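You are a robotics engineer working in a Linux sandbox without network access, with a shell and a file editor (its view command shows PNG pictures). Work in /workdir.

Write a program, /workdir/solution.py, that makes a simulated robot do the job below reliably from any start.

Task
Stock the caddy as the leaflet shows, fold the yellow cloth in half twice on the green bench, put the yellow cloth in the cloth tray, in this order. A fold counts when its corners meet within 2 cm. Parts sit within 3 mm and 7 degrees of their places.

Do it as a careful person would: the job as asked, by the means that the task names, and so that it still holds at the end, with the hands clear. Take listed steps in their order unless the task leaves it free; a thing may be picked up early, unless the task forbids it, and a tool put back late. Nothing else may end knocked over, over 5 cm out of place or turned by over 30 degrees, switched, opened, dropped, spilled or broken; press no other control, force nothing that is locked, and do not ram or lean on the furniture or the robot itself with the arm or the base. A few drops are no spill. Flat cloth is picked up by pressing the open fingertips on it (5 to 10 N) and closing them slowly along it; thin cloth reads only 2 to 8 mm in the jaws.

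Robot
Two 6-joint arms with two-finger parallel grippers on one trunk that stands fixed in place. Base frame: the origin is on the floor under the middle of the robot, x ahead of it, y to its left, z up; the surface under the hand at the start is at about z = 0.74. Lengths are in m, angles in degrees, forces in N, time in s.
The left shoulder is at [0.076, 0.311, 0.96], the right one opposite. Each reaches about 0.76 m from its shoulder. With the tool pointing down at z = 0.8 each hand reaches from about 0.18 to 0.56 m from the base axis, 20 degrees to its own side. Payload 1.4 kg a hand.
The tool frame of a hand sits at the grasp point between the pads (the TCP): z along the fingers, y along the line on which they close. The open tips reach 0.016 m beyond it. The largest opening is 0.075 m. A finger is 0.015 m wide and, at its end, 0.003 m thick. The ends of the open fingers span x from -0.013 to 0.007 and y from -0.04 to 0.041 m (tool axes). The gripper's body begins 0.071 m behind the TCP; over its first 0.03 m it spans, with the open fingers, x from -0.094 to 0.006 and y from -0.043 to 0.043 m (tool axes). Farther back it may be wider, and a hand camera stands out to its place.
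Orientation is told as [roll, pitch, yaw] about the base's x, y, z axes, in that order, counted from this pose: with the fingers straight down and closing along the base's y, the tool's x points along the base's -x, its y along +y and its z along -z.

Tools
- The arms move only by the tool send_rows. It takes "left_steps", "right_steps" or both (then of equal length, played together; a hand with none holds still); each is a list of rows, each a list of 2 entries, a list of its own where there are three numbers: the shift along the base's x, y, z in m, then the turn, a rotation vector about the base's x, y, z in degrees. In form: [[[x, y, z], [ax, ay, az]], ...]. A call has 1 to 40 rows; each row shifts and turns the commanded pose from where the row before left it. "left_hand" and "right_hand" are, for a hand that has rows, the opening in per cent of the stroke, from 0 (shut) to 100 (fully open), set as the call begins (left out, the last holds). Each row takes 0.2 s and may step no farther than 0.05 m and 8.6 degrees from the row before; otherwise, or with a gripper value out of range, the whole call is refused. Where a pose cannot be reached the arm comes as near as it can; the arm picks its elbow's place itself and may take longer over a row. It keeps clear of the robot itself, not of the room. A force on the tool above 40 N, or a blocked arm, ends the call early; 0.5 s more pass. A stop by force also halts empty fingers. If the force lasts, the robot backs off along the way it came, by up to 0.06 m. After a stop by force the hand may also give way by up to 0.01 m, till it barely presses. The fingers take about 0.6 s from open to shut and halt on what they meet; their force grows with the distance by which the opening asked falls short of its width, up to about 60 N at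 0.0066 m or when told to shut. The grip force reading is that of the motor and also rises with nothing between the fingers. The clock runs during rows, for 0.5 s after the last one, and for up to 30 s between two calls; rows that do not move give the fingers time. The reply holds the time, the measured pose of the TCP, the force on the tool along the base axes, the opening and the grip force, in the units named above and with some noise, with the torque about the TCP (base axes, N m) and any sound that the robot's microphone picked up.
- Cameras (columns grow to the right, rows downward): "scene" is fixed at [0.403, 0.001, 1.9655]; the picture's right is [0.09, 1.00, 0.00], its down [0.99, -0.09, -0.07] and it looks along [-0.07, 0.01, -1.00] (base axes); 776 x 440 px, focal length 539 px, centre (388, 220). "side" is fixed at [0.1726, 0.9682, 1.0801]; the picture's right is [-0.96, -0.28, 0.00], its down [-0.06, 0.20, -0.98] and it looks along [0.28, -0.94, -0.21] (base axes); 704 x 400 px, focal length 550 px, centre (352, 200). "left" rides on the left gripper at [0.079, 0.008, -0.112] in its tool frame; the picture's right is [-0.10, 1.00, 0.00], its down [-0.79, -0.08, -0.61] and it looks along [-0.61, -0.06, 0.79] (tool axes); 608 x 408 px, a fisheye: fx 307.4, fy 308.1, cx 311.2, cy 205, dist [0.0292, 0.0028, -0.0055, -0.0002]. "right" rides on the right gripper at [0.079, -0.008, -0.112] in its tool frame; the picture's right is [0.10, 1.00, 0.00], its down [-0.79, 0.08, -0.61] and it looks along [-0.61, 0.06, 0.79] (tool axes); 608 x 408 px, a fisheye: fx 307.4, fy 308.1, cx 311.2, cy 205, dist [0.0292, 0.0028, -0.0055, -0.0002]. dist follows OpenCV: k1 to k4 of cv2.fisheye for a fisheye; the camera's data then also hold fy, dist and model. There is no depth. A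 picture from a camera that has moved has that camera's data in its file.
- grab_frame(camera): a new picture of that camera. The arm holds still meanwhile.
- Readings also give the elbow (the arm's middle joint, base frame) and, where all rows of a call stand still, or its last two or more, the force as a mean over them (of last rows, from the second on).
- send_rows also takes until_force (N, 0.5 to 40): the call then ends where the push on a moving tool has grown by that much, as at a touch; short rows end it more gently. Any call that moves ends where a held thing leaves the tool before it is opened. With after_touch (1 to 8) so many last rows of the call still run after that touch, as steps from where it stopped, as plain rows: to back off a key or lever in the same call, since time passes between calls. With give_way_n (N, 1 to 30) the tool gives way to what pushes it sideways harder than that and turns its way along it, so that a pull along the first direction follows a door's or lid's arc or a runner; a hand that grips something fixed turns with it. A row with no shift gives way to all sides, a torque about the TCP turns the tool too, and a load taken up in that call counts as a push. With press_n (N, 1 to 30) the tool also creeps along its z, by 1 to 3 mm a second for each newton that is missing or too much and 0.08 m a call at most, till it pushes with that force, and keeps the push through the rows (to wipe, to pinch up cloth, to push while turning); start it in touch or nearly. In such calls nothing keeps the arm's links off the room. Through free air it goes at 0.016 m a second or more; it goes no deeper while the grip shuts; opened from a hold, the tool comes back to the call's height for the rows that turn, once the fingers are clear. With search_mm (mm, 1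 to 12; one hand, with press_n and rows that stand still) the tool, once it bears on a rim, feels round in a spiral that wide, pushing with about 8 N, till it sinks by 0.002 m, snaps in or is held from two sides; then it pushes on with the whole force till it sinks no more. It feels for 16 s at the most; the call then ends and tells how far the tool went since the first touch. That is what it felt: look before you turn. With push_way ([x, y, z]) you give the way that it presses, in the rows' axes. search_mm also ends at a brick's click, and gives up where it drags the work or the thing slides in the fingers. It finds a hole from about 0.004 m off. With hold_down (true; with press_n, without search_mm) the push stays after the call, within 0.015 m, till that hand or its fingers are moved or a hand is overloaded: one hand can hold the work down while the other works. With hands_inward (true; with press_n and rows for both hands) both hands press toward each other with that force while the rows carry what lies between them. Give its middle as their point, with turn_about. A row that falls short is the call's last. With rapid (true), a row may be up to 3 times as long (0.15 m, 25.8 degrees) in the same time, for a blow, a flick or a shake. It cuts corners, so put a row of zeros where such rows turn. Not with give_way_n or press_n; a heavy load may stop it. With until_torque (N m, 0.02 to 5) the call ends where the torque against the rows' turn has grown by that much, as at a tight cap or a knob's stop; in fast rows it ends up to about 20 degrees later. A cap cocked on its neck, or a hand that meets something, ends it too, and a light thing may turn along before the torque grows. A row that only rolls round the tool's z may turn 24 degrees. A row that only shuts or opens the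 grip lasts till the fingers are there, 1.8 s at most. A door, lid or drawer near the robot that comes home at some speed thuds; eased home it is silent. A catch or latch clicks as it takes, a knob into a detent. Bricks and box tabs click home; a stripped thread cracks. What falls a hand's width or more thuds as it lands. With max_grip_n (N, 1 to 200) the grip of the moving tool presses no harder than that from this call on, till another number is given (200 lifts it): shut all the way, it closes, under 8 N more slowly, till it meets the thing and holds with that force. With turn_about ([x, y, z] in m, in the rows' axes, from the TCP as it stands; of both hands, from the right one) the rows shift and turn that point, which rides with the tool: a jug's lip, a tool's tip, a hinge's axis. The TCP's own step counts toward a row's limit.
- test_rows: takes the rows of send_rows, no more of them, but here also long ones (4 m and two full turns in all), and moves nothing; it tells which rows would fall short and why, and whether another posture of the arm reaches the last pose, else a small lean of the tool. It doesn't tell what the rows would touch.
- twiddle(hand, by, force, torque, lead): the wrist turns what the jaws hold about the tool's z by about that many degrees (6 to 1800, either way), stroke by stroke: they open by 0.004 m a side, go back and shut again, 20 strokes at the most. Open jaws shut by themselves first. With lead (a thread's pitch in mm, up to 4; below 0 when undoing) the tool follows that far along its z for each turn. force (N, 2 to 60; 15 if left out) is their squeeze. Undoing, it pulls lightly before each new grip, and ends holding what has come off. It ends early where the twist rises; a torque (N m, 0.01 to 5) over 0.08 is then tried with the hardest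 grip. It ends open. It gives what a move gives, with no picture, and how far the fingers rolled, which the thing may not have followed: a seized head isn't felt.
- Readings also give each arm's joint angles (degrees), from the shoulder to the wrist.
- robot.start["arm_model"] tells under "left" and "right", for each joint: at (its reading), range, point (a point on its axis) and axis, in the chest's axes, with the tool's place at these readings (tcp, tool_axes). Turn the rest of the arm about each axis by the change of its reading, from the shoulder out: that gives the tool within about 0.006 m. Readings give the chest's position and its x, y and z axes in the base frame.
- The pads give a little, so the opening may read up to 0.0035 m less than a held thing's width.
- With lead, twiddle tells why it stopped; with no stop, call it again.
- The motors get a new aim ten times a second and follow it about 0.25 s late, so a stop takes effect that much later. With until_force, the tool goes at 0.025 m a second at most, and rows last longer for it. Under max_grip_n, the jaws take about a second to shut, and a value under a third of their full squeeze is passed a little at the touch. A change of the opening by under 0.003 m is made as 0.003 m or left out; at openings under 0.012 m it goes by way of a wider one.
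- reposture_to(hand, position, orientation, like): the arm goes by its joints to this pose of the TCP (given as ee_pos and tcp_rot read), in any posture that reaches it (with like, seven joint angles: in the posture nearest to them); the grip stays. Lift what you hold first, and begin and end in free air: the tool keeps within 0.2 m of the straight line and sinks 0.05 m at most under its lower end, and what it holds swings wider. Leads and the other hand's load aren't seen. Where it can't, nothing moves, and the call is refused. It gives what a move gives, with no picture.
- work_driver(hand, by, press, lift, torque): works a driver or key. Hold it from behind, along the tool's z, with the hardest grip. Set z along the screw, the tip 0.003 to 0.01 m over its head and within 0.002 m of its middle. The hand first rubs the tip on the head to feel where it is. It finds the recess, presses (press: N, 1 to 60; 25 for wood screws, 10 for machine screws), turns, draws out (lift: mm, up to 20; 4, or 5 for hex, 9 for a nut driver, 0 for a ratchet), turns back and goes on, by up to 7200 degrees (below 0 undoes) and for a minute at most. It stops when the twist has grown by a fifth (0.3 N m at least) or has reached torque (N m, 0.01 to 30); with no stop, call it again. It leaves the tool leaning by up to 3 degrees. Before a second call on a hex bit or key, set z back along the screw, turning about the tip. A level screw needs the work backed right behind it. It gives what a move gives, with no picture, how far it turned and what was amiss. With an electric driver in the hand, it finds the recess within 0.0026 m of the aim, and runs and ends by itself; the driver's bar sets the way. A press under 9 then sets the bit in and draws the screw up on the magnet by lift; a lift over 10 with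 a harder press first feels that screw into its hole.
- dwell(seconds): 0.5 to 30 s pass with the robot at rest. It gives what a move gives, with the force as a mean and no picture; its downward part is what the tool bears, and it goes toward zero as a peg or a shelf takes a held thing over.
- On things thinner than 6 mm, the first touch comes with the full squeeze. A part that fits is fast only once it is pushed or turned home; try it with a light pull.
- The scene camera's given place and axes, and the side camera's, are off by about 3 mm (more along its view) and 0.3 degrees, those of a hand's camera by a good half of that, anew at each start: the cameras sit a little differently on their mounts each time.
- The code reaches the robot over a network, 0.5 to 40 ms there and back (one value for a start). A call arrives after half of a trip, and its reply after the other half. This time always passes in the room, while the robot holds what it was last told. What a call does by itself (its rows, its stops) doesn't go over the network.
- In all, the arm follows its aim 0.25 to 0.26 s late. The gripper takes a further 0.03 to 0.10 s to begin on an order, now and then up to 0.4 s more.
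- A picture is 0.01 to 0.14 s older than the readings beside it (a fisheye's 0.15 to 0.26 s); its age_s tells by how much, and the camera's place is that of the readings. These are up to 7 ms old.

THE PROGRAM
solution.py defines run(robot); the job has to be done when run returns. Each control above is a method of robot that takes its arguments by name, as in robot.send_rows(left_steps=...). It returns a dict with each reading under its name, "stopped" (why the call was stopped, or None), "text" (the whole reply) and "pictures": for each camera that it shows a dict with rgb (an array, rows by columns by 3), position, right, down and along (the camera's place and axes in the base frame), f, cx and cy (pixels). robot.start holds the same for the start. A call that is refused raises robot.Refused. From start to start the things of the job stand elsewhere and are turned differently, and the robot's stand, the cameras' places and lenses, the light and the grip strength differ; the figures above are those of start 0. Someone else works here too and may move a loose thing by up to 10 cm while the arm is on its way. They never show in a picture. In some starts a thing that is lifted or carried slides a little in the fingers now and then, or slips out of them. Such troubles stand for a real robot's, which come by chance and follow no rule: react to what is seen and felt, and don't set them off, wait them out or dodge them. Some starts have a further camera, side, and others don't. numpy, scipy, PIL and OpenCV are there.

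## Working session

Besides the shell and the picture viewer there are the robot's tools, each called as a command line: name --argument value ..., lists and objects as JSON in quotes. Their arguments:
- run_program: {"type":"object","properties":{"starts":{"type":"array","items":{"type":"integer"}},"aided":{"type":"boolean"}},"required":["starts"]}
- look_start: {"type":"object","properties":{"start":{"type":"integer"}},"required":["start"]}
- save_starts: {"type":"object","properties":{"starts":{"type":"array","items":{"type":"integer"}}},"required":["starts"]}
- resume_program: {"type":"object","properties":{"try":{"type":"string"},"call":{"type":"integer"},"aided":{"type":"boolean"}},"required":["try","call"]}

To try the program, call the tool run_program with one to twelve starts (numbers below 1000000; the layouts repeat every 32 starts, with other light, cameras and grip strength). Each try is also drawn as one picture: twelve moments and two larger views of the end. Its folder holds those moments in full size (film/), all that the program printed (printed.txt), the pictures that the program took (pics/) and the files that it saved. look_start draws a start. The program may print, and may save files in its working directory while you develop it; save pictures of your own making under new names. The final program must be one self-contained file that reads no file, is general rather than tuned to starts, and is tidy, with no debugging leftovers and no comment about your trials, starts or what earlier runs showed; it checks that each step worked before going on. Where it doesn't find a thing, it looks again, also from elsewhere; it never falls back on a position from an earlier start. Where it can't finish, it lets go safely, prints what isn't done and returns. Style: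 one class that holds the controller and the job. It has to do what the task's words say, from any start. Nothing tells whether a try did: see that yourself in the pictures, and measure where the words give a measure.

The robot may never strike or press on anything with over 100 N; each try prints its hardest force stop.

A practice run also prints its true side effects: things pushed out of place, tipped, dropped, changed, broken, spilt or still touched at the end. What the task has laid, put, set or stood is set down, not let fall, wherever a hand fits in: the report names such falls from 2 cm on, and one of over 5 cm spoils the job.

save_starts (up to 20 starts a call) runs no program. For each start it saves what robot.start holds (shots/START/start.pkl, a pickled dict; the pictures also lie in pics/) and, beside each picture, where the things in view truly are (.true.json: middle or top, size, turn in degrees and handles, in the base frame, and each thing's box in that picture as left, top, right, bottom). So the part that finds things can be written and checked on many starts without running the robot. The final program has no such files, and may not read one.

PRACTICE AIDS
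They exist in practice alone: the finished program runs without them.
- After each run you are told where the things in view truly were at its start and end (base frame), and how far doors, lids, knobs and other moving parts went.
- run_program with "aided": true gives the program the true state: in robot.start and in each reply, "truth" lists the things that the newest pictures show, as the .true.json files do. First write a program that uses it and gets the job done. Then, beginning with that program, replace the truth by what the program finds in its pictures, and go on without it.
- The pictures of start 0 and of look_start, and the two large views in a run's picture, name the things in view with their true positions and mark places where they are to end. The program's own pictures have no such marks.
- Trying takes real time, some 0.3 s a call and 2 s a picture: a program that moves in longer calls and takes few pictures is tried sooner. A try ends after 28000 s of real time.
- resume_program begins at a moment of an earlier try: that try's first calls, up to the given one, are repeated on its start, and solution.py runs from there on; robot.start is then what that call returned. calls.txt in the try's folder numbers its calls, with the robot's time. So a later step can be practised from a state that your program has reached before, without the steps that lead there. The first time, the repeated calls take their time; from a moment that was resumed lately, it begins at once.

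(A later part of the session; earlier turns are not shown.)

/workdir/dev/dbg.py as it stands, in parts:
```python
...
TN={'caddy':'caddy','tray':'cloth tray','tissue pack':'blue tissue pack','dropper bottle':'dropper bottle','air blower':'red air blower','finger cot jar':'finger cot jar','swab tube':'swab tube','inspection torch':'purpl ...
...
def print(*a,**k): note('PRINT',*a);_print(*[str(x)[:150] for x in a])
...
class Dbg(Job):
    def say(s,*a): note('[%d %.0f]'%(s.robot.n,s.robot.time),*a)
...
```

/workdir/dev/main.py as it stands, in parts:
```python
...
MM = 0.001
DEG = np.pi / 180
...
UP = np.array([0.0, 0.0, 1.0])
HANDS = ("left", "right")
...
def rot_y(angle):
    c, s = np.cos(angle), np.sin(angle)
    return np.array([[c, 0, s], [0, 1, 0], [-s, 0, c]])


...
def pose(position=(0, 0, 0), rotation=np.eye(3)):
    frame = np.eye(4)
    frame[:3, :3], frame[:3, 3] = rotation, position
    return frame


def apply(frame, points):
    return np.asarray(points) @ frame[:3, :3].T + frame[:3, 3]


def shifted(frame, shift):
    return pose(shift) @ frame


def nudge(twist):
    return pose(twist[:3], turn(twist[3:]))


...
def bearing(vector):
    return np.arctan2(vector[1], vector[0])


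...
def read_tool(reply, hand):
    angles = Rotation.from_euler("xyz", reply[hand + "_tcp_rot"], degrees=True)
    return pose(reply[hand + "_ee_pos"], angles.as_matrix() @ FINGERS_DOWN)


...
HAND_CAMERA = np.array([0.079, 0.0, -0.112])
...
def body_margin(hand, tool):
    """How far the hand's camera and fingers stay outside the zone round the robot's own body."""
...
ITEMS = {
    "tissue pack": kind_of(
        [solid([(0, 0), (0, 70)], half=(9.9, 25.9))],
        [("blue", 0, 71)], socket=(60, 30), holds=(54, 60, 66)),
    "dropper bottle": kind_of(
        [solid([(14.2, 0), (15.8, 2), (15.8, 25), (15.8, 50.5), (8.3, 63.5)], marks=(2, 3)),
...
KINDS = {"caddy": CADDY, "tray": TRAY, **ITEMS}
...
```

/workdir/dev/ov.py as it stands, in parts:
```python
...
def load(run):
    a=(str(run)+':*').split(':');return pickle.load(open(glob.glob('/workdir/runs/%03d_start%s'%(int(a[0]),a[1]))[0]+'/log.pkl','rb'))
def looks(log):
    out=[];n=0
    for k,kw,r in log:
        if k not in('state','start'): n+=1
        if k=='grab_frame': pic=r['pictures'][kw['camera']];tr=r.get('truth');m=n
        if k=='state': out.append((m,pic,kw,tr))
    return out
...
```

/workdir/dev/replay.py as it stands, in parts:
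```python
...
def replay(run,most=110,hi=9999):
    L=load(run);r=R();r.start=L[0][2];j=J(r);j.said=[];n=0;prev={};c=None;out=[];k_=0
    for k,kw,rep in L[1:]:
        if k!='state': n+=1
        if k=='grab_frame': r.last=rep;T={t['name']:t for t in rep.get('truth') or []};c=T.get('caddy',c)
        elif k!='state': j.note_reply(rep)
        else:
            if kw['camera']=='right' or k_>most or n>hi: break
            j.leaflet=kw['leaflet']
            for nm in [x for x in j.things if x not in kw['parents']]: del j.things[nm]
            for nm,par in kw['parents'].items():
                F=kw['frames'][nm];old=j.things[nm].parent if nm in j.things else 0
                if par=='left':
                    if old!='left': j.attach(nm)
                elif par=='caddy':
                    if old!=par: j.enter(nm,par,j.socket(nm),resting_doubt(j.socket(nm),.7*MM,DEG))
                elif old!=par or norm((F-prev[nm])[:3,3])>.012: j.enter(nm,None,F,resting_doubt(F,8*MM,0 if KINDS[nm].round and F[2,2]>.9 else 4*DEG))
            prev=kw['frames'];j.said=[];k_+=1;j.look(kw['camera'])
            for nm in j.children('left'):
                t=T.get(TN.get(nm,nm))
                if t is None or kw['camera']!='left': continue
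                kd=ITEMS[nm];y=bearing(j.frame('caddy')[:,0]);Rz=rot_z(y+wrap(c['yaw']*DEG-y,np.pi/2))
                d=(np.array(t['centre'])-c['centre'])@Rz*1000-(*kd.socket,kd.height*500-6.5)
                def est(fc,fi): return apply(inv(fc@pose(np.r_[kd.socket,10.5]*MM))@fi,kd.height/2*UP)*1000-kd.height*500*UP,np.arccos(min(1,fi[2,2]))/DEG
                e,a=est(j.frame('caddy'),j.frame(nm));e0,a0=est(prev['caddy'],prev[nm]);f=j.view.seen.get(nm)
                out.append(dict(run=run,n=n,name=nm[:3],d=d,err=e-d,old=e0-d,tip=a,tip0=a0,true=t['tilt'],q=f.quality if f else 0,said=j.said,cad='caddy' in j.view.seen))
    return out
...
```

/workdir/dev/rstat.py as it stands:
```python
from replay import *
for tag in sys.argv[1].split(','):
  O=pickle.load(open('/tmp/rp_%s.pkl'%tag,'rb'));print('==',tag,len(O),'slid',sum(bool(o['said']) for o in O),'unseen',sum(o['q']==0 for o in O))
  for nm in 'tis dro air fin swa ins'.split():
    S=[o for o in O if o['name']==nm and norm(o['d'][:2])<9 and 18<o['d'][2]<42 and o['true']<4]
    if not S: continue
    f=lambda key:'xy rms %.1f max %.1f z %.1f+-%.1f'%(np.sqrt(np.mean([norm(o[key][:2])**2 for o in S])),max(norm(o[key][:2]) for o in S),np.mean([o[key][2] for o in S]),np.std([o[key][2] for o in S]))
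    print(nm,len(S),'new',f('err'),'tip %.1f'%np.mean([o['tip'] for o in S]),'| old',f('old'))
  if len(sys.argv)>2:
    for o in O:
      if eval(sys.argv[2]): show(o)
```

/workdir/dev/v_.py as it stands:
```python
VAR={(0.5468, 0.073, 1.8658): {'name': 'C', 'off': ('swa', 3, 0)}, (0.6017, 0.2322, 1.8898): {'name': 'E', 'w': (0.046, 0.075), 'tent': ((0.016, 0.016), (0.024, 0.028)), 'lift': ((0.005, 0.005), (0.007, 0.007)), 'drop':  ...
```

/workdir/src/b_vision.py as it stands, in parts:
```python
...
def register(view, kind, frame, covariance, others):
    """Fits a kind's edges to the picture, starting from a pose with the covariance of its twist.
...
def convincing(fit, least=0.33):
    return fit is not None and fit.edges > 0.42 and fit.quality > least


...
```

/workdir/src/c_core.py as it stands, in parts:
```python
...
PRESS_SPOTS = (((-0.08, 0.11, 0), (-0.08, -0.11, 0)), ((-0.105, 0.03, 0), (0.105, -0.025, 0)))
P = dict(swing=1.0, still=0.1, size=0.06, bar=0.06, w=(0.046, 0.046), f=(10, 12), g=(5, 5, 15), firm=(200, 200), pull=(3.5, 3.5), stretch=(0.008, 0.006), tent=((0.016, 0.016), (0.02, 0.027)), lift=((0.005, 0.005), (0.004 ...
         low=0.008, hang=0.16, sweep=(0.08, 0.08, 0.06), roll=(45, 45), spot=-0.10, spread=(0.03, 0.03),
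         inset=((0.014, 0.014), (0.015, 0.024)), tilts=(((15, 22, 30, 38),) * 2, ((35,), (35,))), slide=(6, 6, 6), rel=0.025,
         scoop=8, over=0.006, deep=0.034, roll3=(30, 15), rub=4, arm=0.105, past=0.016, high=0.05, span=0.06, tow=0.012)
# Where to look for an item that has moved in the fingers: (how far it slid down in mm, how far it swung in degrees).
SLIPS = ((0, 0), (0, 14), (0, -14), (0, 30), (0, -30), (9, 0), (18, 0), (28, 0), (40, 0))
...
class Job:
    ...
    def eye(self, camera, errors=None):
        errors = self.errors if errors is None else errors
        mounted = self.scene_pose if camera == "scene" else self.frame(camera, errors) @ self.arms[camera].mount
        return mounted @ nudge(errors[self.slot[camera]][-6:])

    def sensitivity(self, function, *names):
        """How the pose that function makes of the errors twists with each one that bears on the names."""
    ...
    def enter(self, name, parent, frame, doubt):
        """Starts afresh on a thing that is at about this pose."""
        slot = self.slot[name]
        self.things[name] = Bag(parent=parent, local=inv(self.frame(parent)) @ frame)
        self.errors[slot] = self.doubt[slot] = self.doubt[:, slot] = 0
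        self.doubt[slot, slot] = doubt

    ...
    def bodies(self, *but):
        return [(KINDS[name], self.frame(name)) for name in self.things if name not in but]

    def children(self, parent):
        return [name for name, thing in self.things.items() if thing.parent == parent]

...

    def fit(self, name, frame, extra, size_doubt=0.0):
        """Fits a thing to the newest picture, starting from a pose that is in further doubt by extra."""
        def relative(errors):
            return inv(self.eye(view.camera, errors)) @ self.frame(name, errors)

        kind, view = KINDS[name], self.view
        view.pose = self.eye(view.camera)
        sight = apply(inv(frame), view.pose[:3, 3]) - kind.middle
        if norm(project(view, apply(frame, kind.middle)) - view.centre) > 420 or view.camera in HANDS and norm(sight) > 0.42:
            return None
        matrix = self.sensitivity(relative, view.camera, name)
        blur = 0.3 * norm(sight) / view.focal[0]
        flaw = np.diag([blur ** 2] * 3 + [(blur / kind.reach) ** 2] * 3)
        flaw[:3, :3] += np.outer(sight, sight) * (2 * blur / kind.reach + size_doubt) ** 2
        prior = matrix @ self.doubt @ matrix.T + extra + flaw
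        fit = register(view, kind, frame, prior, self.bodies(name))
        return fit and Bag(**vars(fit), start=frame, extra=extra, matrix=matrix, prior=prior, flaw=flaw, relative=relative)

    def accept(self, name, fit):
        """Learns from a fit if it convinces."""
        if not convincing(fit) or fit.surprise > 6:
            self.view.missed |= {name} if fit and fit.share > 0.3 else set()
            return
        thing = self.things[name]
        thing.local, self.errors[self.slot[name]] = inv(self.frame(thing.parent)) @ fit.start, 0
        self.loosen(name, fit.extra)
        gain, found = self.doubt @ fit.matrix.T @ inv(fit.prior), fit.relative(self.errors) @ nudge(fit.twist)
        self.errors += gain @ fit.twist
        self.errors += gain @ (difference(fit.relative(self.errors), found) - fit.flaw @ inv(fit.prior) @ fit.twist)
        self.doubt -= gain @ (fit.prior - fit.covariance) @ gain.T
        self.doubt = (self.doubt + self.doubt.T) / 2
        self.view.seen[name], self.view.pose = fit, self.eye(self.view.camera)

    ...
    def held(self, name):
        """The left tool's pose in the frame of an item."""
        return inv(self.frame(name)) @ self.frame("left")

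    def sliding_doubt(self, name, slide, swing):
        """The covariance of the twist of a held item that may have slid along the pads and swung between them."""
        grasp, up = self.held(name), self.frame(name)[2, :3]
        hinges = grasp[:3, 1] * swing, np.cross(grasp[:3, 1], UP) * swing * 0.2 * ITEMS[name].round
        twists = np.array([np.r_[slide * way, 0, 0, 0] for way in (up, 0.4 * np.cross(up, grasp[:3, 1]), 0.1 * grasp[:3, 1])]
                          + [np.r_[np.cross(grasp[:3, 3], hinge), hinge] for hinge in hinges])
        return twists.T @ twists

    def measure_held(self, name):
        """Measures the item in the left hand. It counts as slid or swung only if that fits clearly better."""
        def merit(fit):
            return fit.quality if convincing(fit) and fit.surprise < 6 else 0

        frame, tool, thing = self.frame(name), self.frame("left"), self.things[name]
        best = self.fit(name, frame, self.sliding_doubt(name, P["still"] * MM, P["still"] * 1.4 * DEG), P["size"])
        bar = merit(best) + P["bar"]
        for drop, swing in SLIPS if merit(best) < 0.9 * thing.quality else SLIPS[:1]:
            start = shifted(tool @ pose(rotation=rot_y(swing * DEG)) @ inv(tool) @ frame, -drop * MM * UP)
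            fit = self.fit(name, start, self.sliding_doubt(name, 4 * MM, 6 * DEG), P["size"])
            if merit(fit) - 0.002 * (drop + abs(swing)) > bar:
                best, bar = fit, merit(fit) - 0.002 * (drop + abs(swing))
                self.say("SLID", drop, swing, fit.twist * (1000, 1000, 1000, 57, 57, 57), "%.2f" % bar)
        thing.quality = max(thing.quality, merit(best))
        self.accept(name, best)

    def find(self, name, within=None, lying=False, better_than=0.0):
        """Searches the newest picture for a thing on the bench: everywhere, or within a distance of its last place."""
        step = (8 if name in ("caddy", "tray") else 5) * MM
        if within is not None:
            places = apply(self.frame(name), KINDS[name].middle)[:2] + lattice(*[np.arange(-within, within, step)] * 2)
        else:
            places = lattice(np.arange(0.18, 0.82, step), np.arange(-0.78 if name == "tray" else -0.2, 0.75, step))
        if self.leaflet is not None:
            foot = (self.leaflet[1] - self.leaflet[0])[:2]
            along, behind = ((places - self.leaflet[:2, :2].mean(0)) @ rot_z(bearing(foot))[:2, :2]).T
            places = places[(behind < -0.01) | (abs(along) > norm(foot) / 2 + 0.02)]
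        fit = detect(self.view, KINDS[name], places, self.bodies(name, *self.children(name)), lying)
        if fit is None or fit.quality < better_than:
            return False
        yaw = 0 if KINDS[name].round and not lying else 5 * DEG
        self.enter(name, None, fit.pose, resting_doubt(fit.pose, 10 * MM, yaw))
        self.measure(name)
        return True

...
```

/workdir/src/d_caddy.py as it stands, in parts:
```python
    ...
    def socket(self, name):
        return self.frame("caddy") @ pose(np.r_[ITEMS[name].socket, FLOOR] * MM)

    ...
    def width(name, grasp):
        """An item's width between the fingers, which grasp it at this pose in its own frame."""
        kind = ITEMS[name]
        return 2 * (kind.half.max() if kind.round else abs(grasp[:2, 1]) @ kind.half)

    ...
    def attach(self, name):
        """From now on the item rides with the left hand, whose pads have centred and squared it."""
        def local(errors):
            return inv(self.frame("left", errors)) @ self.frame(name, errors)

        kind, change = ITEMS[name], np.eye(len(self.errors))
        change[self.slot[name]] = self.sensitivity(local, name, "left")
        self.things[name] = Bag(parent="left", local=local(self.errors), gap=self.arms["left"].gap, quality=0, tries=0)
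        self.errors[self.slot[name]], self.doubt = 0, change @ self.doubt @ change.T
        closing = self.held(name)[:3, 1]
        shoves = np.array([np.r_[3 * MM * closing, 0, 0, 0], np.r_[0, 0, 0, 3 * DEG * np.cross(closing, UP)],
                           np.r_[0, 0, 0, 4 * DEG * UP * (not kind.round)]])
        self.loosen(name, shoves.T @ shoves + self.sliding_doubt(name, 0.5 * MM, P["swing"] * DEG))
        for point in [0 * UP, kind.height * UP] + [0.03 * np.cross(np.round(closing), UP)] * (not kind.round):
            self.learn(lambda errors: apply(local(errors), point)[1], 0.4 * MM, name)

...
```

View /workdir/v/a.png

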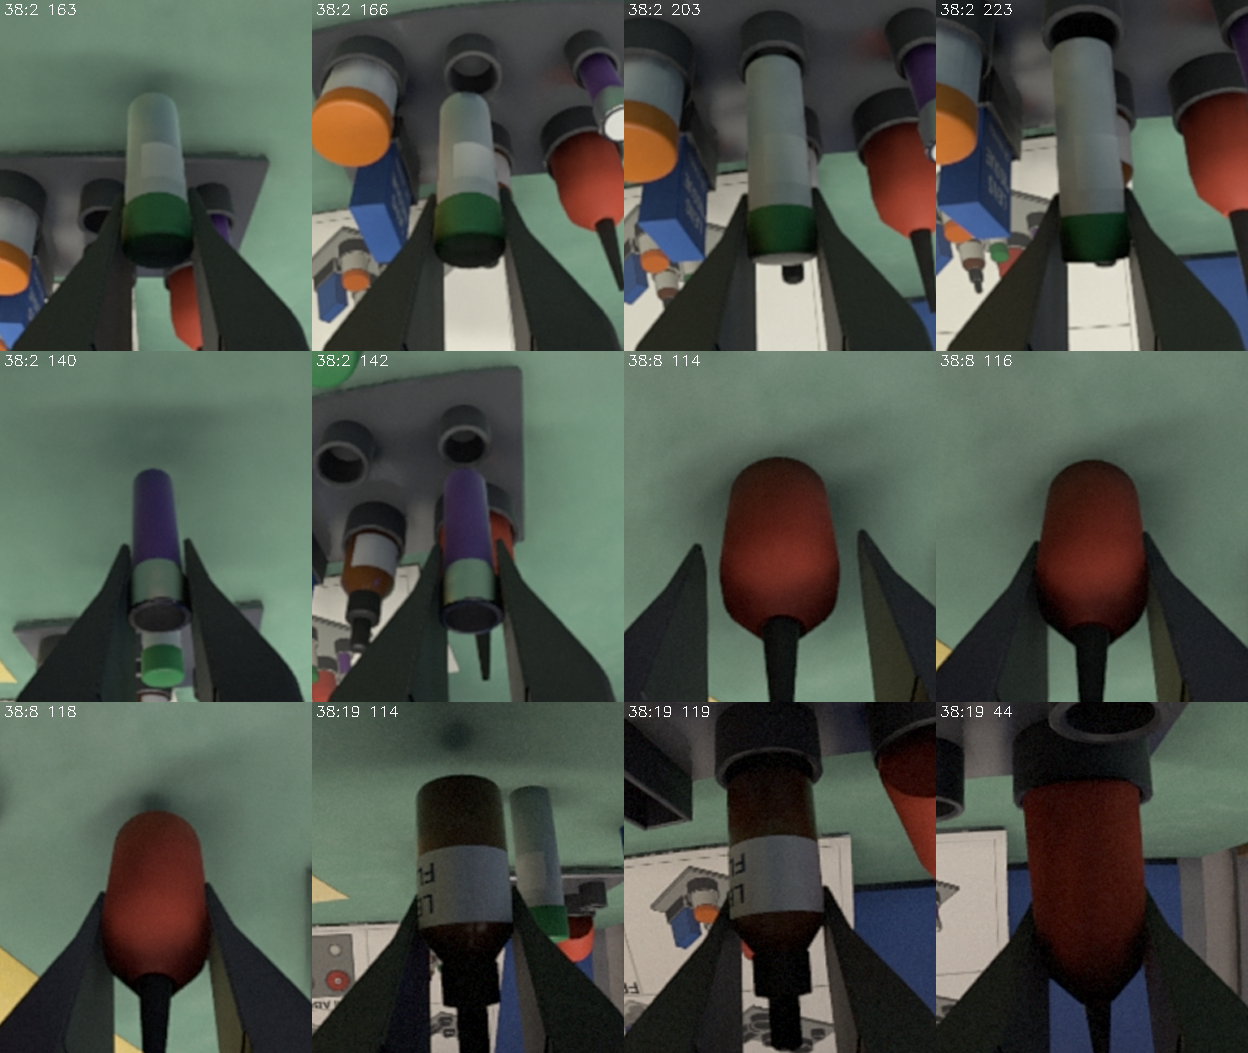

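```bash
cd /workdir/src; python - <<'E'
s=open('c_core.py').read()
s=s.replace('''    def fit(self, name, frame, extra, size_doubt=0.0):
        """Fits a thing to the newest picture, starting from a pose that is in further doubt by extra."""
''','''    def fit(self, name, frame, extra):
        """Fits a thing to the newest picture, starting from a pose that is in further doubt by extra."""
''')
s=s.replace('''        kind, view = KINDS[name], self.view
        view.pose = self.eye(view.camera)
''','''        kind, view, thing = KINDS[name], self.view, self.things[name]
        thing.local, self.errors[self.slot[name]] = thing.local @ nudge(self.errors[self.slot[name]]), 0
        view.pose = self.eye(view.camera)
''')
s=s.replace("(2 * blur / kind.reach + size_doubt) ** 2","(2 * blur / kind.reach + P[\"size\"] * (thing.parent == \"left\")) ** 2")
s=s.replace("register(view, kind, frame, prior, self.bodies(name))","register(view, kind, frame @ thing.squash, prior, self.bodies(name))")
s=s.replace("thing.local, self.errors[self.slot[name]] = inv(self.frame(thing.parent)) @ fit.start, 0","thing.local = inv(self.frame(thing.parent)) @ fit.start")
s=s.replace("local=inv(self.frame(parent)) @ frame)","local=inv(self.frame(parent)) @ frame, squash=np.eye(4))")
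a=s.index('    def sliding_doubt');b=s.index('    def find(')
s=s[:a]+'''    def sliding_doubt(self, name, slide, swing):
        """The covariance of the twist of a held item that may have slid down the pads and swung between them."""
        grasp, up = self.held(name), self.frame(name)[2, :3]
        hinges = grasp[:3, 1] * swing, np.cross(grasp[:3, 1], UP) * swing * 0.1 * ITEMS[name].round
        twists = np.array([np.r_[slide * way, 0, 0, 0] for way in (up, 0.15 * np.cross(up, grasp[:3, 1]), 0.05 * grasp[:3, 1])]
                          + [np.r_[np.cross(grasp[:3, 3], hinge), hinge] for hinge in hinges])
        return twists.T @ twists

    def measure_held(self, name):
        """Measures the item in the left hand. It counts as slid or, after a touch, as swung only if that fits clearly better."""
        def merit(fit):
            return fit.quality if convincing(fit) and fit.surprise < 6 else 0

        frame, tool, thing = self.frame(name), self.frame("left"), self.things[name]
        best = self.fit(name, frame, self.sliding_doubt(name, P["still"] * MM, P["still"] * DEG))
        bar = max(merit(best) + P["bar"], 0.75 * thing.quality)
        if merit(best) < thing.quality - 0.03:
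            guesses = [(drop, 0, self.sliding_doubt(name, 4 * MM, 1.5 * DEG)) for drop in (0, 9, 18, 28, 40)]
            guesses += [(0, swing, self.sliding_doubt(name, MM, 6 * DEG)) for swing in (0, 13, -13, 26, -26) if thing.touched]
            for drop, swing, doubt in guesses:
                fit = self.fit(name, shifted(tool @ pose(rotation=rot_y(swing * DEG)) @ inv(tool) @ frame, -drop * MM * UP), doubt)
                if merit(fit) - 0.002 * (drop + abs(swing)) > bar:
                    self.say("SLID", drop, swing, fit.twist * (1000, 1000, 1000, 57, 57, 57), "%.2f %.2f %.2f" % (thing.quality, merit(best), merit(fit)))
                    best, bar = fit, merit(fit) - 0.002 * (drop + abs(swing))
        thing.quality = max(thing.quality, merit(best))
        self.accept(name, best)

'''+s[b:]
a=s.index('# Where to look for an item that has moved');b=s.index('STILL = ')
s=s[:a]+s[b:]
s=s.replace("bar=0.06","bar=0.08, pad=0.001")
open('c_core.py','w').write(s)
s=open('d_caddy.py').read()
a=s.index('        kind, change = ITEMS[name]');b=s.index('        shoves = ')
s=s[:a]+'''        kind, gap, closing, change = ITEMS[name], self.arms["left"].gap, self.held(name)[:3, 1], np.eye(len(self.errors))
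        squash = pose(rotation=np.eye(3) - max(1 - (gap + P["pad"]) / self.width(name, self.held(name)), 0) * np.outer(closing, closing))
        change[self.slot[name]] = self.sensitivity(local, name, "left")
        self.things[name] = Bag(parent="left", local=local(self.errors), squash=squash, gap=gap, quality=0, touched=False, tries=0)
        self.errors[self.slot[name]], self.doubt = 0, change @ self.doubt @ change.T
'''+s[b:]
open('d_caddy.py','w').write(s)
s=open('../dev/replay.py').read()
s=s.replace("                out.append(","                if d[2]<25 and norm(d[:2])<12: j.things[nm].touched=True\n                out.append(")
s=s.replace("            prev=kw['frames'];","""            for nm in j.children('left'):
                t=T.get(TN.get(nm,nm))
                if t and norm(apply(inv(j.socket(nm)),j.frame(nm)[:3,3]))<27: j.things[nm].touched=True
            prev=kw['frames'];""").replace("                if d[2]<25 and norm(d[:2])<12: j.things[nm].touched=True\n","")
open('../dev/replay.py','w').write(s)
E
./build.sh dbg.py x6.py v_.py; cd ../dev; export OMP_NUM_THREADS=1 OPENBLAS_NUM_THREADS=1; time python replay.py a 38:2,38:8,38:19,38:3,38:5,38:27,38:31,38:17,13:19,13:27,38:7,38:29; python rstat.py a "(o['said'] or o['q']==0) and o['true']<21" | cut -c1-190 | head -60
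```

```text
== a 687 slid 46 unseen 21
tis 58 new xy rms 1.4 max 2.3 z -0.4+-0.9 tip 0.8 | old xy rms 2.0 max 3.7 z -0.8+-1.3
dro 21 new xy rms 1.3 max 4.1 z 2.8+-8.6 tip 1.0 | old xy rms 2.0 max 5.8 z 4.0+-10.2
air 15 new xy rms 1.3 max 1.9 z 0.2+-0.6 tip 4.1 | old xy rms 3.9 max 5.0 z -1.9+-0.8
fin 15 new xy rms 1.3 max 2.1 z -0.1+-0.8 tip 0.6 | old xy rms 1.3 max 2.1 z 0.1+-1.0
swa 24 new xy rms 1.4 max 2.4 z -0.3+-1.2 tip 1.0 | old xy rms 2.4 max 6.1 z 1.5+-2.6
ins 12 new xy rms 3.3 max 9.1 z -1.6+-1.9 tip 4.2 | old xy rms 1.4 max 2.9 z -1.1+-2.1
38:2 142 ins at [ 2.4 -1.6 52.5] err [-1.3 -7.9 -0.8] old [-1.2  1.8  0.5] tip 26/1/0 q0.54  SLID 0 26 [ 4.6  0.6 -3.8  0.4 -0.7 -0. ] 0.63 0.00 0.54
38:2 147 ins at [ 2.4 -0.6 14.5] err [-2.  -9.4 -2. ] old [-1.9  0.5 -0.5] tip 26/0/1 q0.00 
38:2 149 ins at [ 2.4 -0.6  0.5] err [-2.3 -8.8 -2.1] old [-2.3  0.9 -0.5] tip 26/1/1 q0.00 
38:2 179 swa at [ 4.5  3.2 23.5] err [-0.4  2.3 -2.6] old [-0.6 -2.9  6.1] tip 7/7/2 q0.54  SLID 0 0 [-10.2  -1.3   4.5  -0.5   2.3   0. ] 0.67 0.46 0.54
38:2 183 swa at [ 1.4  2.3 18.5] err [-1.2 -1.  -0.1] old [-1.5 -4.3  5.5] tip 5/1/4 q0.66  SLID 0 13 [ 3.1  1.3  6.2  1.2 -5.  -0. ] 0.67 0.50 0.66
38:2 187 swa at [0.4 2.3 0.5] err [-0.6 -2.  -0. ] old [-0.8 -5.6  5.5] tip 7/3/4 q0.66  SLID 0 0 [-6.5 -0.8  3.1 -0.3  1.8 -0. ] 0.67 0.57 0.66
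38:2 189 swa at [1.4 2.3 1.5] err [-1.7 -2.4 -0.8] old [-1.9 -5.5  4.8] tip 7/2/4 q0.62  SLID 0 0 [-8.1 -0.9  4.1 -0.3  3.  -0. ] 0.67 0.61 0.62
38:2 201 swa at [ 1.6 11.3 24.5] err [-1.1 -2.3  1. ] old [-1.3 -3.6  5.9] tip 12/1/10 q0.61  SLID 0 13 [ 0.5  0.5  0.7  0.7 -2.6  0. ] 0.67 0.37 0.61
38:2 223 swa at [ 2.7 15.3 24.5] err [-1.3 -0.9  0.7] old [-1.7 -6.5  0.9] tip 13/1/16 q0.73  SLID 0 0 [-12.6  -2.3   2.6  -1.7   9.6  -0.2] 0.70 0.64 0.73
38:8 52 tis at [-2.9  0.3 23.5] err [ 1.4 -0.5 -1.2] old [ 2.4 -0.7 -1.9] tip 2/1/2 q0.74  SLID 0 0 [ 2.8 -0.3  1.1 -0.1 -1.9  0. ] 0.88 0.66 0.74
38:8 54 tis at [-4.   3.2 38.5] err [ 1.  -1.2 -0.5] old [ 2.5 -1.4 -2.1] tip 1/1/2 q0.84  SLID 0 0 [ 0.7  0.1 -0.  -0.  -2.   0. ] 0.88 0.84 0.84
38:8 125 air at [ 0.7 -2.7 20. ] err [-0.8  1.1  1.2] old [-1.  -0.1 -0.7] tip 7/1/8 q0.74  SLID 0 13 [-1.1  0.4  4.1 -2.2 -1.9 -0.1] 0.84 0.51 0.74
38:19 32 air at [ 1.9 -3.7 22. ] err [-1.6 -0.   1. ] old [-1.7  0.5 -0.5] tip 13/3/6 q0.71  SLID 0 13 [-2.6 -0.9  0.7 -0.3  0.   0. ] 0.69 0.59 0.71
38:19 42 air at [ 1.1  1.3 21. ] err [-0.5 -1.7 -0.2] old [-0.8 -1.2 -1.9] tip 15/0/8 q0.72  SLID 0 0 [-7.6 -0.8 -0.6 -0.5  6.5 -0.1] 0.73 0.66 0.72
38:19 54 air at [ 2.1  1.3 22. ] err [-0.8 -3.1 -2.3] old [-2.1 -0.1 -1.9] tip 8/1/6 q0.73  SLID 0 0 [-4.7 -0.3 -3.3  0.3  0.3 -0. ] 0.73 0.57 0.73
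38:19 116 dro at [-0.2 -7.  38. ] err [-0.  -0.4  0.6] old [ 0.1 -0.3  2.5] tip 2/1/1 q0.53  SLID 0 0 [ 2.2  0.  -3.7 -0.2  0.2 -0. ] 0.61 0.37 0.53
38:19 156 tis at [ 180.5 -364.6   18.5] err [ 0.9 -3.6 -1.6] old [ 2.  -2.2  0.8] tip 5/0/0 q0.85 nocad SLID 0 13 [ -0.3 -13.   -0.4  -7.5  -0.   -0.1] 0.78 0.71 0.85
38:19 158 tis at [ 0.9 -5.1 47.5] err [-0.4 -2.  -1.7] old [-0.2 -0.6 -0.9] tip 8/3/2 q0.89  SLID 0 0 [ 0.1 -2.3  0.6  0.8 -0.3 -0.2] 0.85 0.77 0.89
38:19 184 ins at [ 2.7 -0.5 22.5] err [-1.8 -0.5 -0.1] old [-2.1 -1.5  1.3] tip 8/2/4 q0.70  SLID 0 0 [-3.7 -3.  -1.5 -4.3  7.  -0.1] 0.68 0.65 0.70
38:19 230 swa at [ 1.8  1.2 22.5] err [-1.1 -1.1  0.1] old [-1.2 -4.7 -2.1] tip 8/4/8 q0.76  SLID 0 13 [ 0.7 -0.5  2.5 -0.7 -4.6 -0.1] 0.64 0.58 0.76
38:3 80 air at [ 0.1  2.3 22. ] err [-0.8  1.6  1.8] old [-1.  -2.9 -2.4] tip 2/0/6 q0.65  SLID 0 13 [ 2.5  2.3  3.7  4.4 -6.8  0. ] 0.81 0.46 0.65
38:3 129 fin at [-0.2  0.2 18.5] err [-0.4 -2.2  1.1] old [-0.4 -2.5  0.8] tip 3/3/4 q0.60  SLID 0 0 [-2.1 -0.9 -0.3 -2.   3.5 -0. ] 0.68 0.44 0.60
38:3 139 fin at [-0.1  1.2 21.5] err [-0.4 -1.  -1.4] old [ 1.3  1.4 -8.2] tip 11/4/8 q0.57  SLID 0 13 [-0.9 -0.8  0.9 -0.  -0.2  0. ] 0.69 0.52 0.57
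38:3 157 ins at [ 0.7 -1.4 49.5] err [-0.7 -0.4  1.3] old [ -1.8  -1.6 -10.4] tip 0/1/0 q0.00 
38:3 158 ins at [ 0.7 -1.4 49.5] err [-0.7 -0.5  1.1] old [ -3.2  -3.3 -16.3] tip 0/3/0 q0.00 
38:3 160 ins at [ 2.7 -1.5 47.5] err [-1.  -0.2  0.6] old [ -2.9  -2.6 -16.1] tip 2/2/2 q0.00 
38:3 162 ins at [ 2.9  2.5 53.5] err [-1.2 -0.2  1.2] old [ -2.8  -2.1 -15.9] tip 4/0/4 q0.00 
38:3 164 ins at [ 1.7 -1.5 44.5] err [-0.8 -0.9  0.2] old [ -2.5  -3.2 -16.7] tip 3/1/3 q0.00 
38:3 166 ins at [ 1.9  2.5 51.5] err [-1.2 -0.1  0.5] old [ -4.1  -3.9 -12.4] tip 4/4/4 q0.00 
38:3 168 ins at [ 3.6 -3.5 44.5] err [-0.6 -0.3  1. ] old [ -2.7  -3.  -11.2] tip 7/2/7 q0.00 
38:3 170 ins at [ 2.7 -0.5 48.5] err [-1.2 -0.3  0.7] old [ -3.   -2.5 -11.1] tip 7/1/7 q0.00 
38:3 172 ins at [ 1.7 -2.5 45.5] err [-0.7 -0.8  0.6] old [ -2.4  -3.  -11.1] tip 7/2/7 q0.00 
38:3 178 ins at [ 2.8  0.5 48.5] err [-1.6 -1.5 -0.3] old [ -3.1  -3.7 -11.8] tip 8/1/7 q0.00 
38:27 30 air at [ 2.6 -0.5 20. ] err [-0.9 -0.3  0.4] old [-4.7  0.9 -1.7] tip 5/1/3 q0.63  SLID 0 13 [ 0.9 -1.6  1.6 -7.1 -5.6  0.2] 0.66 0.55 0.63
38:27 32 air at [ 1.5  0.4 20. ] err [-0.7 -0.8 -0. ] old [-4.6  0.4 -1. ] tip 2/1/2 q0.64  SLID 0 13 [ 0.3  0.4 -0.1 -6.1 -5.5  0.1] 0.66 0.49 0.64
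38:27 95 tis at [1.  1.6 0.5] err [1.6 0.2 1.6] old [-1.2  0.4 -0. ] tip 1/0/1 q0.76  SLID 0 0 [ 2.7 -0.1 -0.2  0.  -3.4 -0.1] 0.93 0.76 0.76
38:27 143 swa at [-0.5  1.1  0.5] err [ 1.3 -0.8 -1.9] old [ 1.3 -0.8 -0.4] tip 4/2/0 q0.76  SLID 0 0 [-7.   4.6  2.3  2.7  4.3 -0. ] 0.65 0.74 0.76
38:31 28 air at [ 1.1  4.6 26. ] err [-1.1 -0.8  1.5] old [-1.8 -3.6 -1.4] tip 1/0/3 q0.76  SLID 0 13 [-1.   1.5  4.   8.8 -2.4  0. ] 0.74 0.65 0.76
38:31 116 ins at [ 0.2 -0.4  1.5] err [-1.7 -1.6 -0.7] old [ 0.3  1.6 -7.7] tip 1/2/2 q0.00 
38:31 162 swa at [-0.3  0.1  0.5] err [-0.3  0.8 -2. ] old [-0.1  1.3 -0.5] tip 3/1/1 q0.75  SLID 0 0 [-8.5  2.   2.6  1.1  4.8 -0. ] 0.62 0.75 0.75
38:17 109 fin at [-4.9 -1.7 50.5] err [-0.3  0.1 -0.6] old [-0.2 -0.6 -1.1] tip 3/2/2 q0.72  SLID 0 0 [ 1.2 -1.7 -3.5 -1.8 -0.7  0. ] 0.61 0.67 0.72
38:17 143 swa at [ 1.  -0.1 15.5] err [-3.  -0.1 -0.9] old [-1.5 -0.3 -0.4] tip 5/1/1 q0.69  SLID 0 0 [-7.   0.6  0.9  0.4  5.1 -0.1] 0.65 0.59 0.69
13:19 83 dro at [-0.1 -5.  24. ] err [-0.   4.1 28.2] old [-0.9  5.8  1. ] tip 0/13/2 q0.00 
13:19 85 dro at [-0.1 -5.  17. ] err [-0.4  1.1 29.8] old [-0.1  9.3  2.9] tip 12/5/6 q0.00 
13:19 87 dro at [ 0.8 -7.   8. ] err [-1.1 -1.4 28.7] old [-0.9  8.9 -2.6] tip 17/3/11 q0.00 
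13:19 89 dro at [-0.2 -6.   7. ] err [-0.6 -0.5 28.4] old [-0.5  7.4 -2.1] tip 15/5/9 q0.00 
13:19 91 dro at [-0.1 -3.   2. ] err [-0.9  1.  28.8] old [-0.5  6.3 -2.1] tip 11/2/6 q0.00 
13:19 109 ins at [ 1.9  3.5 30.5] err [-1.  -5.2 -1.5] old [-1.3 -2.5  1.6] tip 15/0/2 q0.77  SLID 0 13 [-3.4 -0.6 -2.  -0.   2.1 -0. ] 0.70 0.56 0.77
13:27 29 air at [ 7.7 -1.9 28. ] err [-1.  -1.4  0.6] old [-4.4 -0.5 -1.6] tip 3/2/2 q0.75  SLID 0 13 [ 1.  -1.3  2.3 -8.1 -6.5  0. ] 0.70 0.62 0.75
13:27 54 dro at [ 2.9 -0.5 23. ] err [-1.8 -0.4 30. ] old [-2.8  0.3 29.2] tip 1/1/0 q0.00 
13:27 56 dro at [-0.3  1.1  1. ] err [-1.1 -0.7 -0.2] old [-1.9 -0.1 27.9] tip 2/0/0 q0.48  SLID 28 0 [ 0.   0.4  0.6  0.6 -2.   0. ] 0.52 0.45 0.48
13:27 147 swa at [-0.4  0.1  0.5] err [ 0.2 -0.3 -2.7] old [ 0.6 -0.4 -0.6] tip 3/1/1 q0.77  SLID 0 0 [-7.   4.3  2.9  2.1  3.7 -0. ] 0.71 0.75 0.77
13:27 167 fin at [ 1.  -0.5 12.5] err [-0.7 -1.4 -2.3] old [-0.6 -1.7 -0.9] tip 2/1/0 q0.67  SLID 0 0 [-4.4  3.8  3.1  1.5  1.9 -0. ] 0.66 0.67 0.67
real	2m54.949s
user	5m34.163s
sys	0m2.072s
```

```bash
cd /workdir/dev; grep -nE "route finger|out of reach|meet the" ../runs/038_start13/log.txt | head -8 | cut -c1-420; python - <<'E'
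from ov import *
np.set_printoptions(precision=3,suppress=True,linewidth=200)
import glob
for d in sorted(glob.glob('/workdir/runs/0[123]*')):
    try: L=pickle.load(open(d+'/log.pkl','rb')) if any('meet the' in l for l in open(d+'/log.txt')) else []
    except Exception: continue
    k_=0
    for k,kw,r in L:
        if k=='send_rows' and 'meet the' in r['text']:
            for h in HANDS:
                if h+'_steps' in kw and k_<3:
                    T=read_tool(r,h);k_+=1
                    print(d[-11:],h,T[:3,3],'tilt %.0f'%(np.arccos(-T[2,2])/DEG),'xhead %.0f'%(bearing(-T[:,0])/DEG),'cam',apply(T,HAND_CAMERA),'margin %.3f'%body_margin(h,T),re.findall(r"short by ([\d.]+) m and ([\d.]+) degrees", r["text"])[:2])
E
for r in 38:10 38:8 38:19 38:3 13:19; do python - $r <<'E'
from ov import *
last=None
for m,p,st,tr in looks(load(sys.argv[1])):
    for t in tr or []:
        if t['name']=='red air blower': last=t
        if t['name']=='caddy': c=t
print(sys.argv[1],{k:last.get(k) for k in('centre','tilt','foot_top_z')},c['centre'],c['yaw'])
E
done
```

```text
80:[86 105] == route finger cot jar tilt 16 None 0.6s
83:    TEXT send_rows None ["left hand out of reach, approached as far as the arm can: row 2 (row 2: the arm would meet the robot's body; short by 0.004 m and 0.0 degrees)"]
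85:    TEXT send_rows None ["left hand out of reach, approached as far as the arm can: row 1 (row 1: the arm would meet the robot's body; short by 0.024 m and 1.0 degrees)"]
86:[96 117] << pick ('finger cot jar',) FAILED a pose is out of reach
87:PRINT Setback: a pose is out of reach.
89:[98 120] == route finger cot jar tilt 16 None 0.5s
93:    TEXT send_rows None ["left hand out of reach, approached as far as the arm can: row 2 (row 2: the arm would meet the robot's body; short by 0.01 m and 0.0 degrees)"]
94:[105 126] << pick ('finger cot jar',) FAILED a pose is out of reach
/014_start0 left [ 0.404 -0.026  0.823] tilt 2 xhead -89 cam [0.399 0.052 0.935] margin 0.204 [('0.01', '5.0')]
/014_start0 right [ 0.418 -0.243  0.827] tilt 1 xhead 95 cam [ 0.426 -0.321  0.94 ] margin 0.226 [('0.01', '5.0')]
014_start14 left [0.4   0.007 0.824] tilt 2 xhead -97 cam [0.408 0.088 0.934] margin 0.199 [('0.004', '2.0')]
014_start14 right [ 0.409 -0.215  0.834] tilt 2 xhead 86 cam [ 0.401 -0.29   0.948] margin 0.206 [('0.004', '2.0')]
014_start30 left [0.414 0.03  0.823] tilt 2 xhead -86 cam [0.41  0.111 0.933] margin 0.215 [('0.004', '2.0')]
014_start30 right [ 0.461 -0.179  0.829] tilt 2 xhead 104 cam [ 0.477 -0.258  0.94 ] margin 0.251 [('0.004', '2.0')]
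/014_start4 left [0.377 0.101 0.824] tilt 5 xhead -80 cam [0.368 0.171 0.941] margin 0.173 [('0.004', '2.0')]
/014_start4 right [ 0.439 -0.124  0.822] tilt 1 xhead 104 cam [ 0.459 -0.201  0.934] margin 0.233 [('0.004', '2.0')]
/014_start8 left [ 0.382 -0.021  0.818] tilt 2 xhead -95 cam [0.39  0.054 0.933] margin 0.190 [('0.005', '2.0')]
/014_start8 right [ 0.391 -0.246  0.83 ] tilt 1 xhead 90 cam [ 0.389 -0.324  0.943] margin 0.194 [('0.005', '2.0')]
028_start26 left [ 0.48  -0.008  0.762] tilt 18 xhead -39 cam [0.392 0.057 0.844] margin 0.197 [('0.005', '1.0')]
028_start26 right [ 0.311 -0.122  0.754] tilt 30 xhead 33 cam [ 0.206 -0.189  0.811] margin 0.011 [('0.005', '1.0')]
028_start58 left [0.486 0.01  0.762] tilt 18 xhead -38 cam [0.396 0.072 0.844] margin 0.201 [('0.006', '1.0')]
028_start58 right [ 0.302 -0.095  0.754] tilt 30 xhead 38 cam [ 0.204 -0.171  0.812] margin 0.009 [('0.006', '1.0')]
033_start10 right [ 0.351 -0.077  0.762] tilt 58 xhead 104 cam [ 0.282 -0.188  0.802] margin -0.004 [('0.005', '1.0')]
33_start106 right [ 0.318 -0.109  0.762] tilt 56 xhead -77 cam [ 0.21  -0.031  0.794] margin 0.015 [('0.004', '0.0')]
33_start106 right [ 0.318 -0.109  0.762] tilt 56 xhead -77 cam [ 0.21  -0.031  0.794] margin 0.015 [('0.005', '1.0')]
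/033_start3 right [ 0.32  -0.005  0.787] tilt 57 xhead 101 cam [ 0.244 -0.108  0.835] margin -0.036 [('0.005', '0.0')]
/033_start3 right [ 0.319 -0.005  0.787] tilt 57 xhead 101 cam [ 0.244 -0.108  0.835] margin -0.036 [('0.006', '0.0')]
033_start35 right [0.327 0.025 0.782] tilt 57 xhead 101 cam [ 0.252 -0.079  0.83 ] margin -0.028 [('0.005', '0.0')]
033_start35 right [0.327 0.025 0.782] tilt 57 xhead 101 cam [ 0.252 -0.079  0.83 ] margin -0.028 [('0.005', '0.0')]
033_start42 right [ 0.331 -0.041  0.776] tilt 58 xhead 96 cam [ 0.247 -0.142  0.817] margin -0.020 [('0.007', '1.0')]
033_start42 right [ 0.331 -0.041  0.776] tilt 58 xhead 96 cam [ 0.247 -0.142  0.817] margin -0.020 [('0.004', '0.0')]
033_start67 right [0.341 0.034 0.799] tilt 63 xhead 94 cam [ 0.248 -0.059  0.838] margin -0.016 [('0.017', '0.0')]
/033_start7 right [ 0.329 -0.024  0.774] tilt 56 xhead 82 cam [ 0.224 -0.095  0.827] margin -0.001 [('0.007', '1.0')]
033_start74 right [ 0.328 -0.065  0.774] tilt 57 xhead 105 cam [ 0.261 -0.177  0.817] margin -0.026 [('0.005', '0.0')]
033_start74 right [ 0.328 -0.065  0.773] tilt 57 xhead 105 cam [ 0.261 -0.177  0.816] margin -0.026 [('0.004', '0.0')]
038_start13 left [ 0.221 -0.05   0.813] tilt 17 xhead -79 cam [0.2   0.056 0.897] margin 0.005 [('0.004', '0.0')]
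038_start13 left [ 0.221 -0.052  0.812] tilt 17 xhead -79 cam [0.2   0.055 0.896] margin 0.005 [('0.024', '1.0')]
038_start13 left [ 0.217 -0.049  0.82 ] tilt 17 xhead -79 cam [0.196 0.058 0.904] margin 0.001 [('0.01', '0.0')]
38:10 {'centre': [0.58, 0.18, 0.772], 'tilt': 78, 'foot_top_z': [0.736, 0.807]} [0.67, 0.238, 0.757] 75.0
38:8 {'centre': [0.438, 0.235, 0.81], 'tilt': 49, 'foot_top_z': [0.751, 0.868]} [0.456, 0.276, 0.757] 70.0
38:19 {'centre': [0.761, 0.436, 0.8], 'tilt': 70, 'foot_top_z': [0.754, 0.847]} [0.699, 0.357, 0.757] -88.0
38:3 {'centre': [0.56, 0.263, 0.797], 'tilt': 79, 'foot_top_z': [0.763, 0.83]} [0.551, 0.327, 0.757] 92.0
13:19 {'centre': [0.725, 0.424, 0.808], 'tilt': 0, 'foot_top_z': [0.751, 0.866]} [0.698, 0.357, 0.757] -88.0
```

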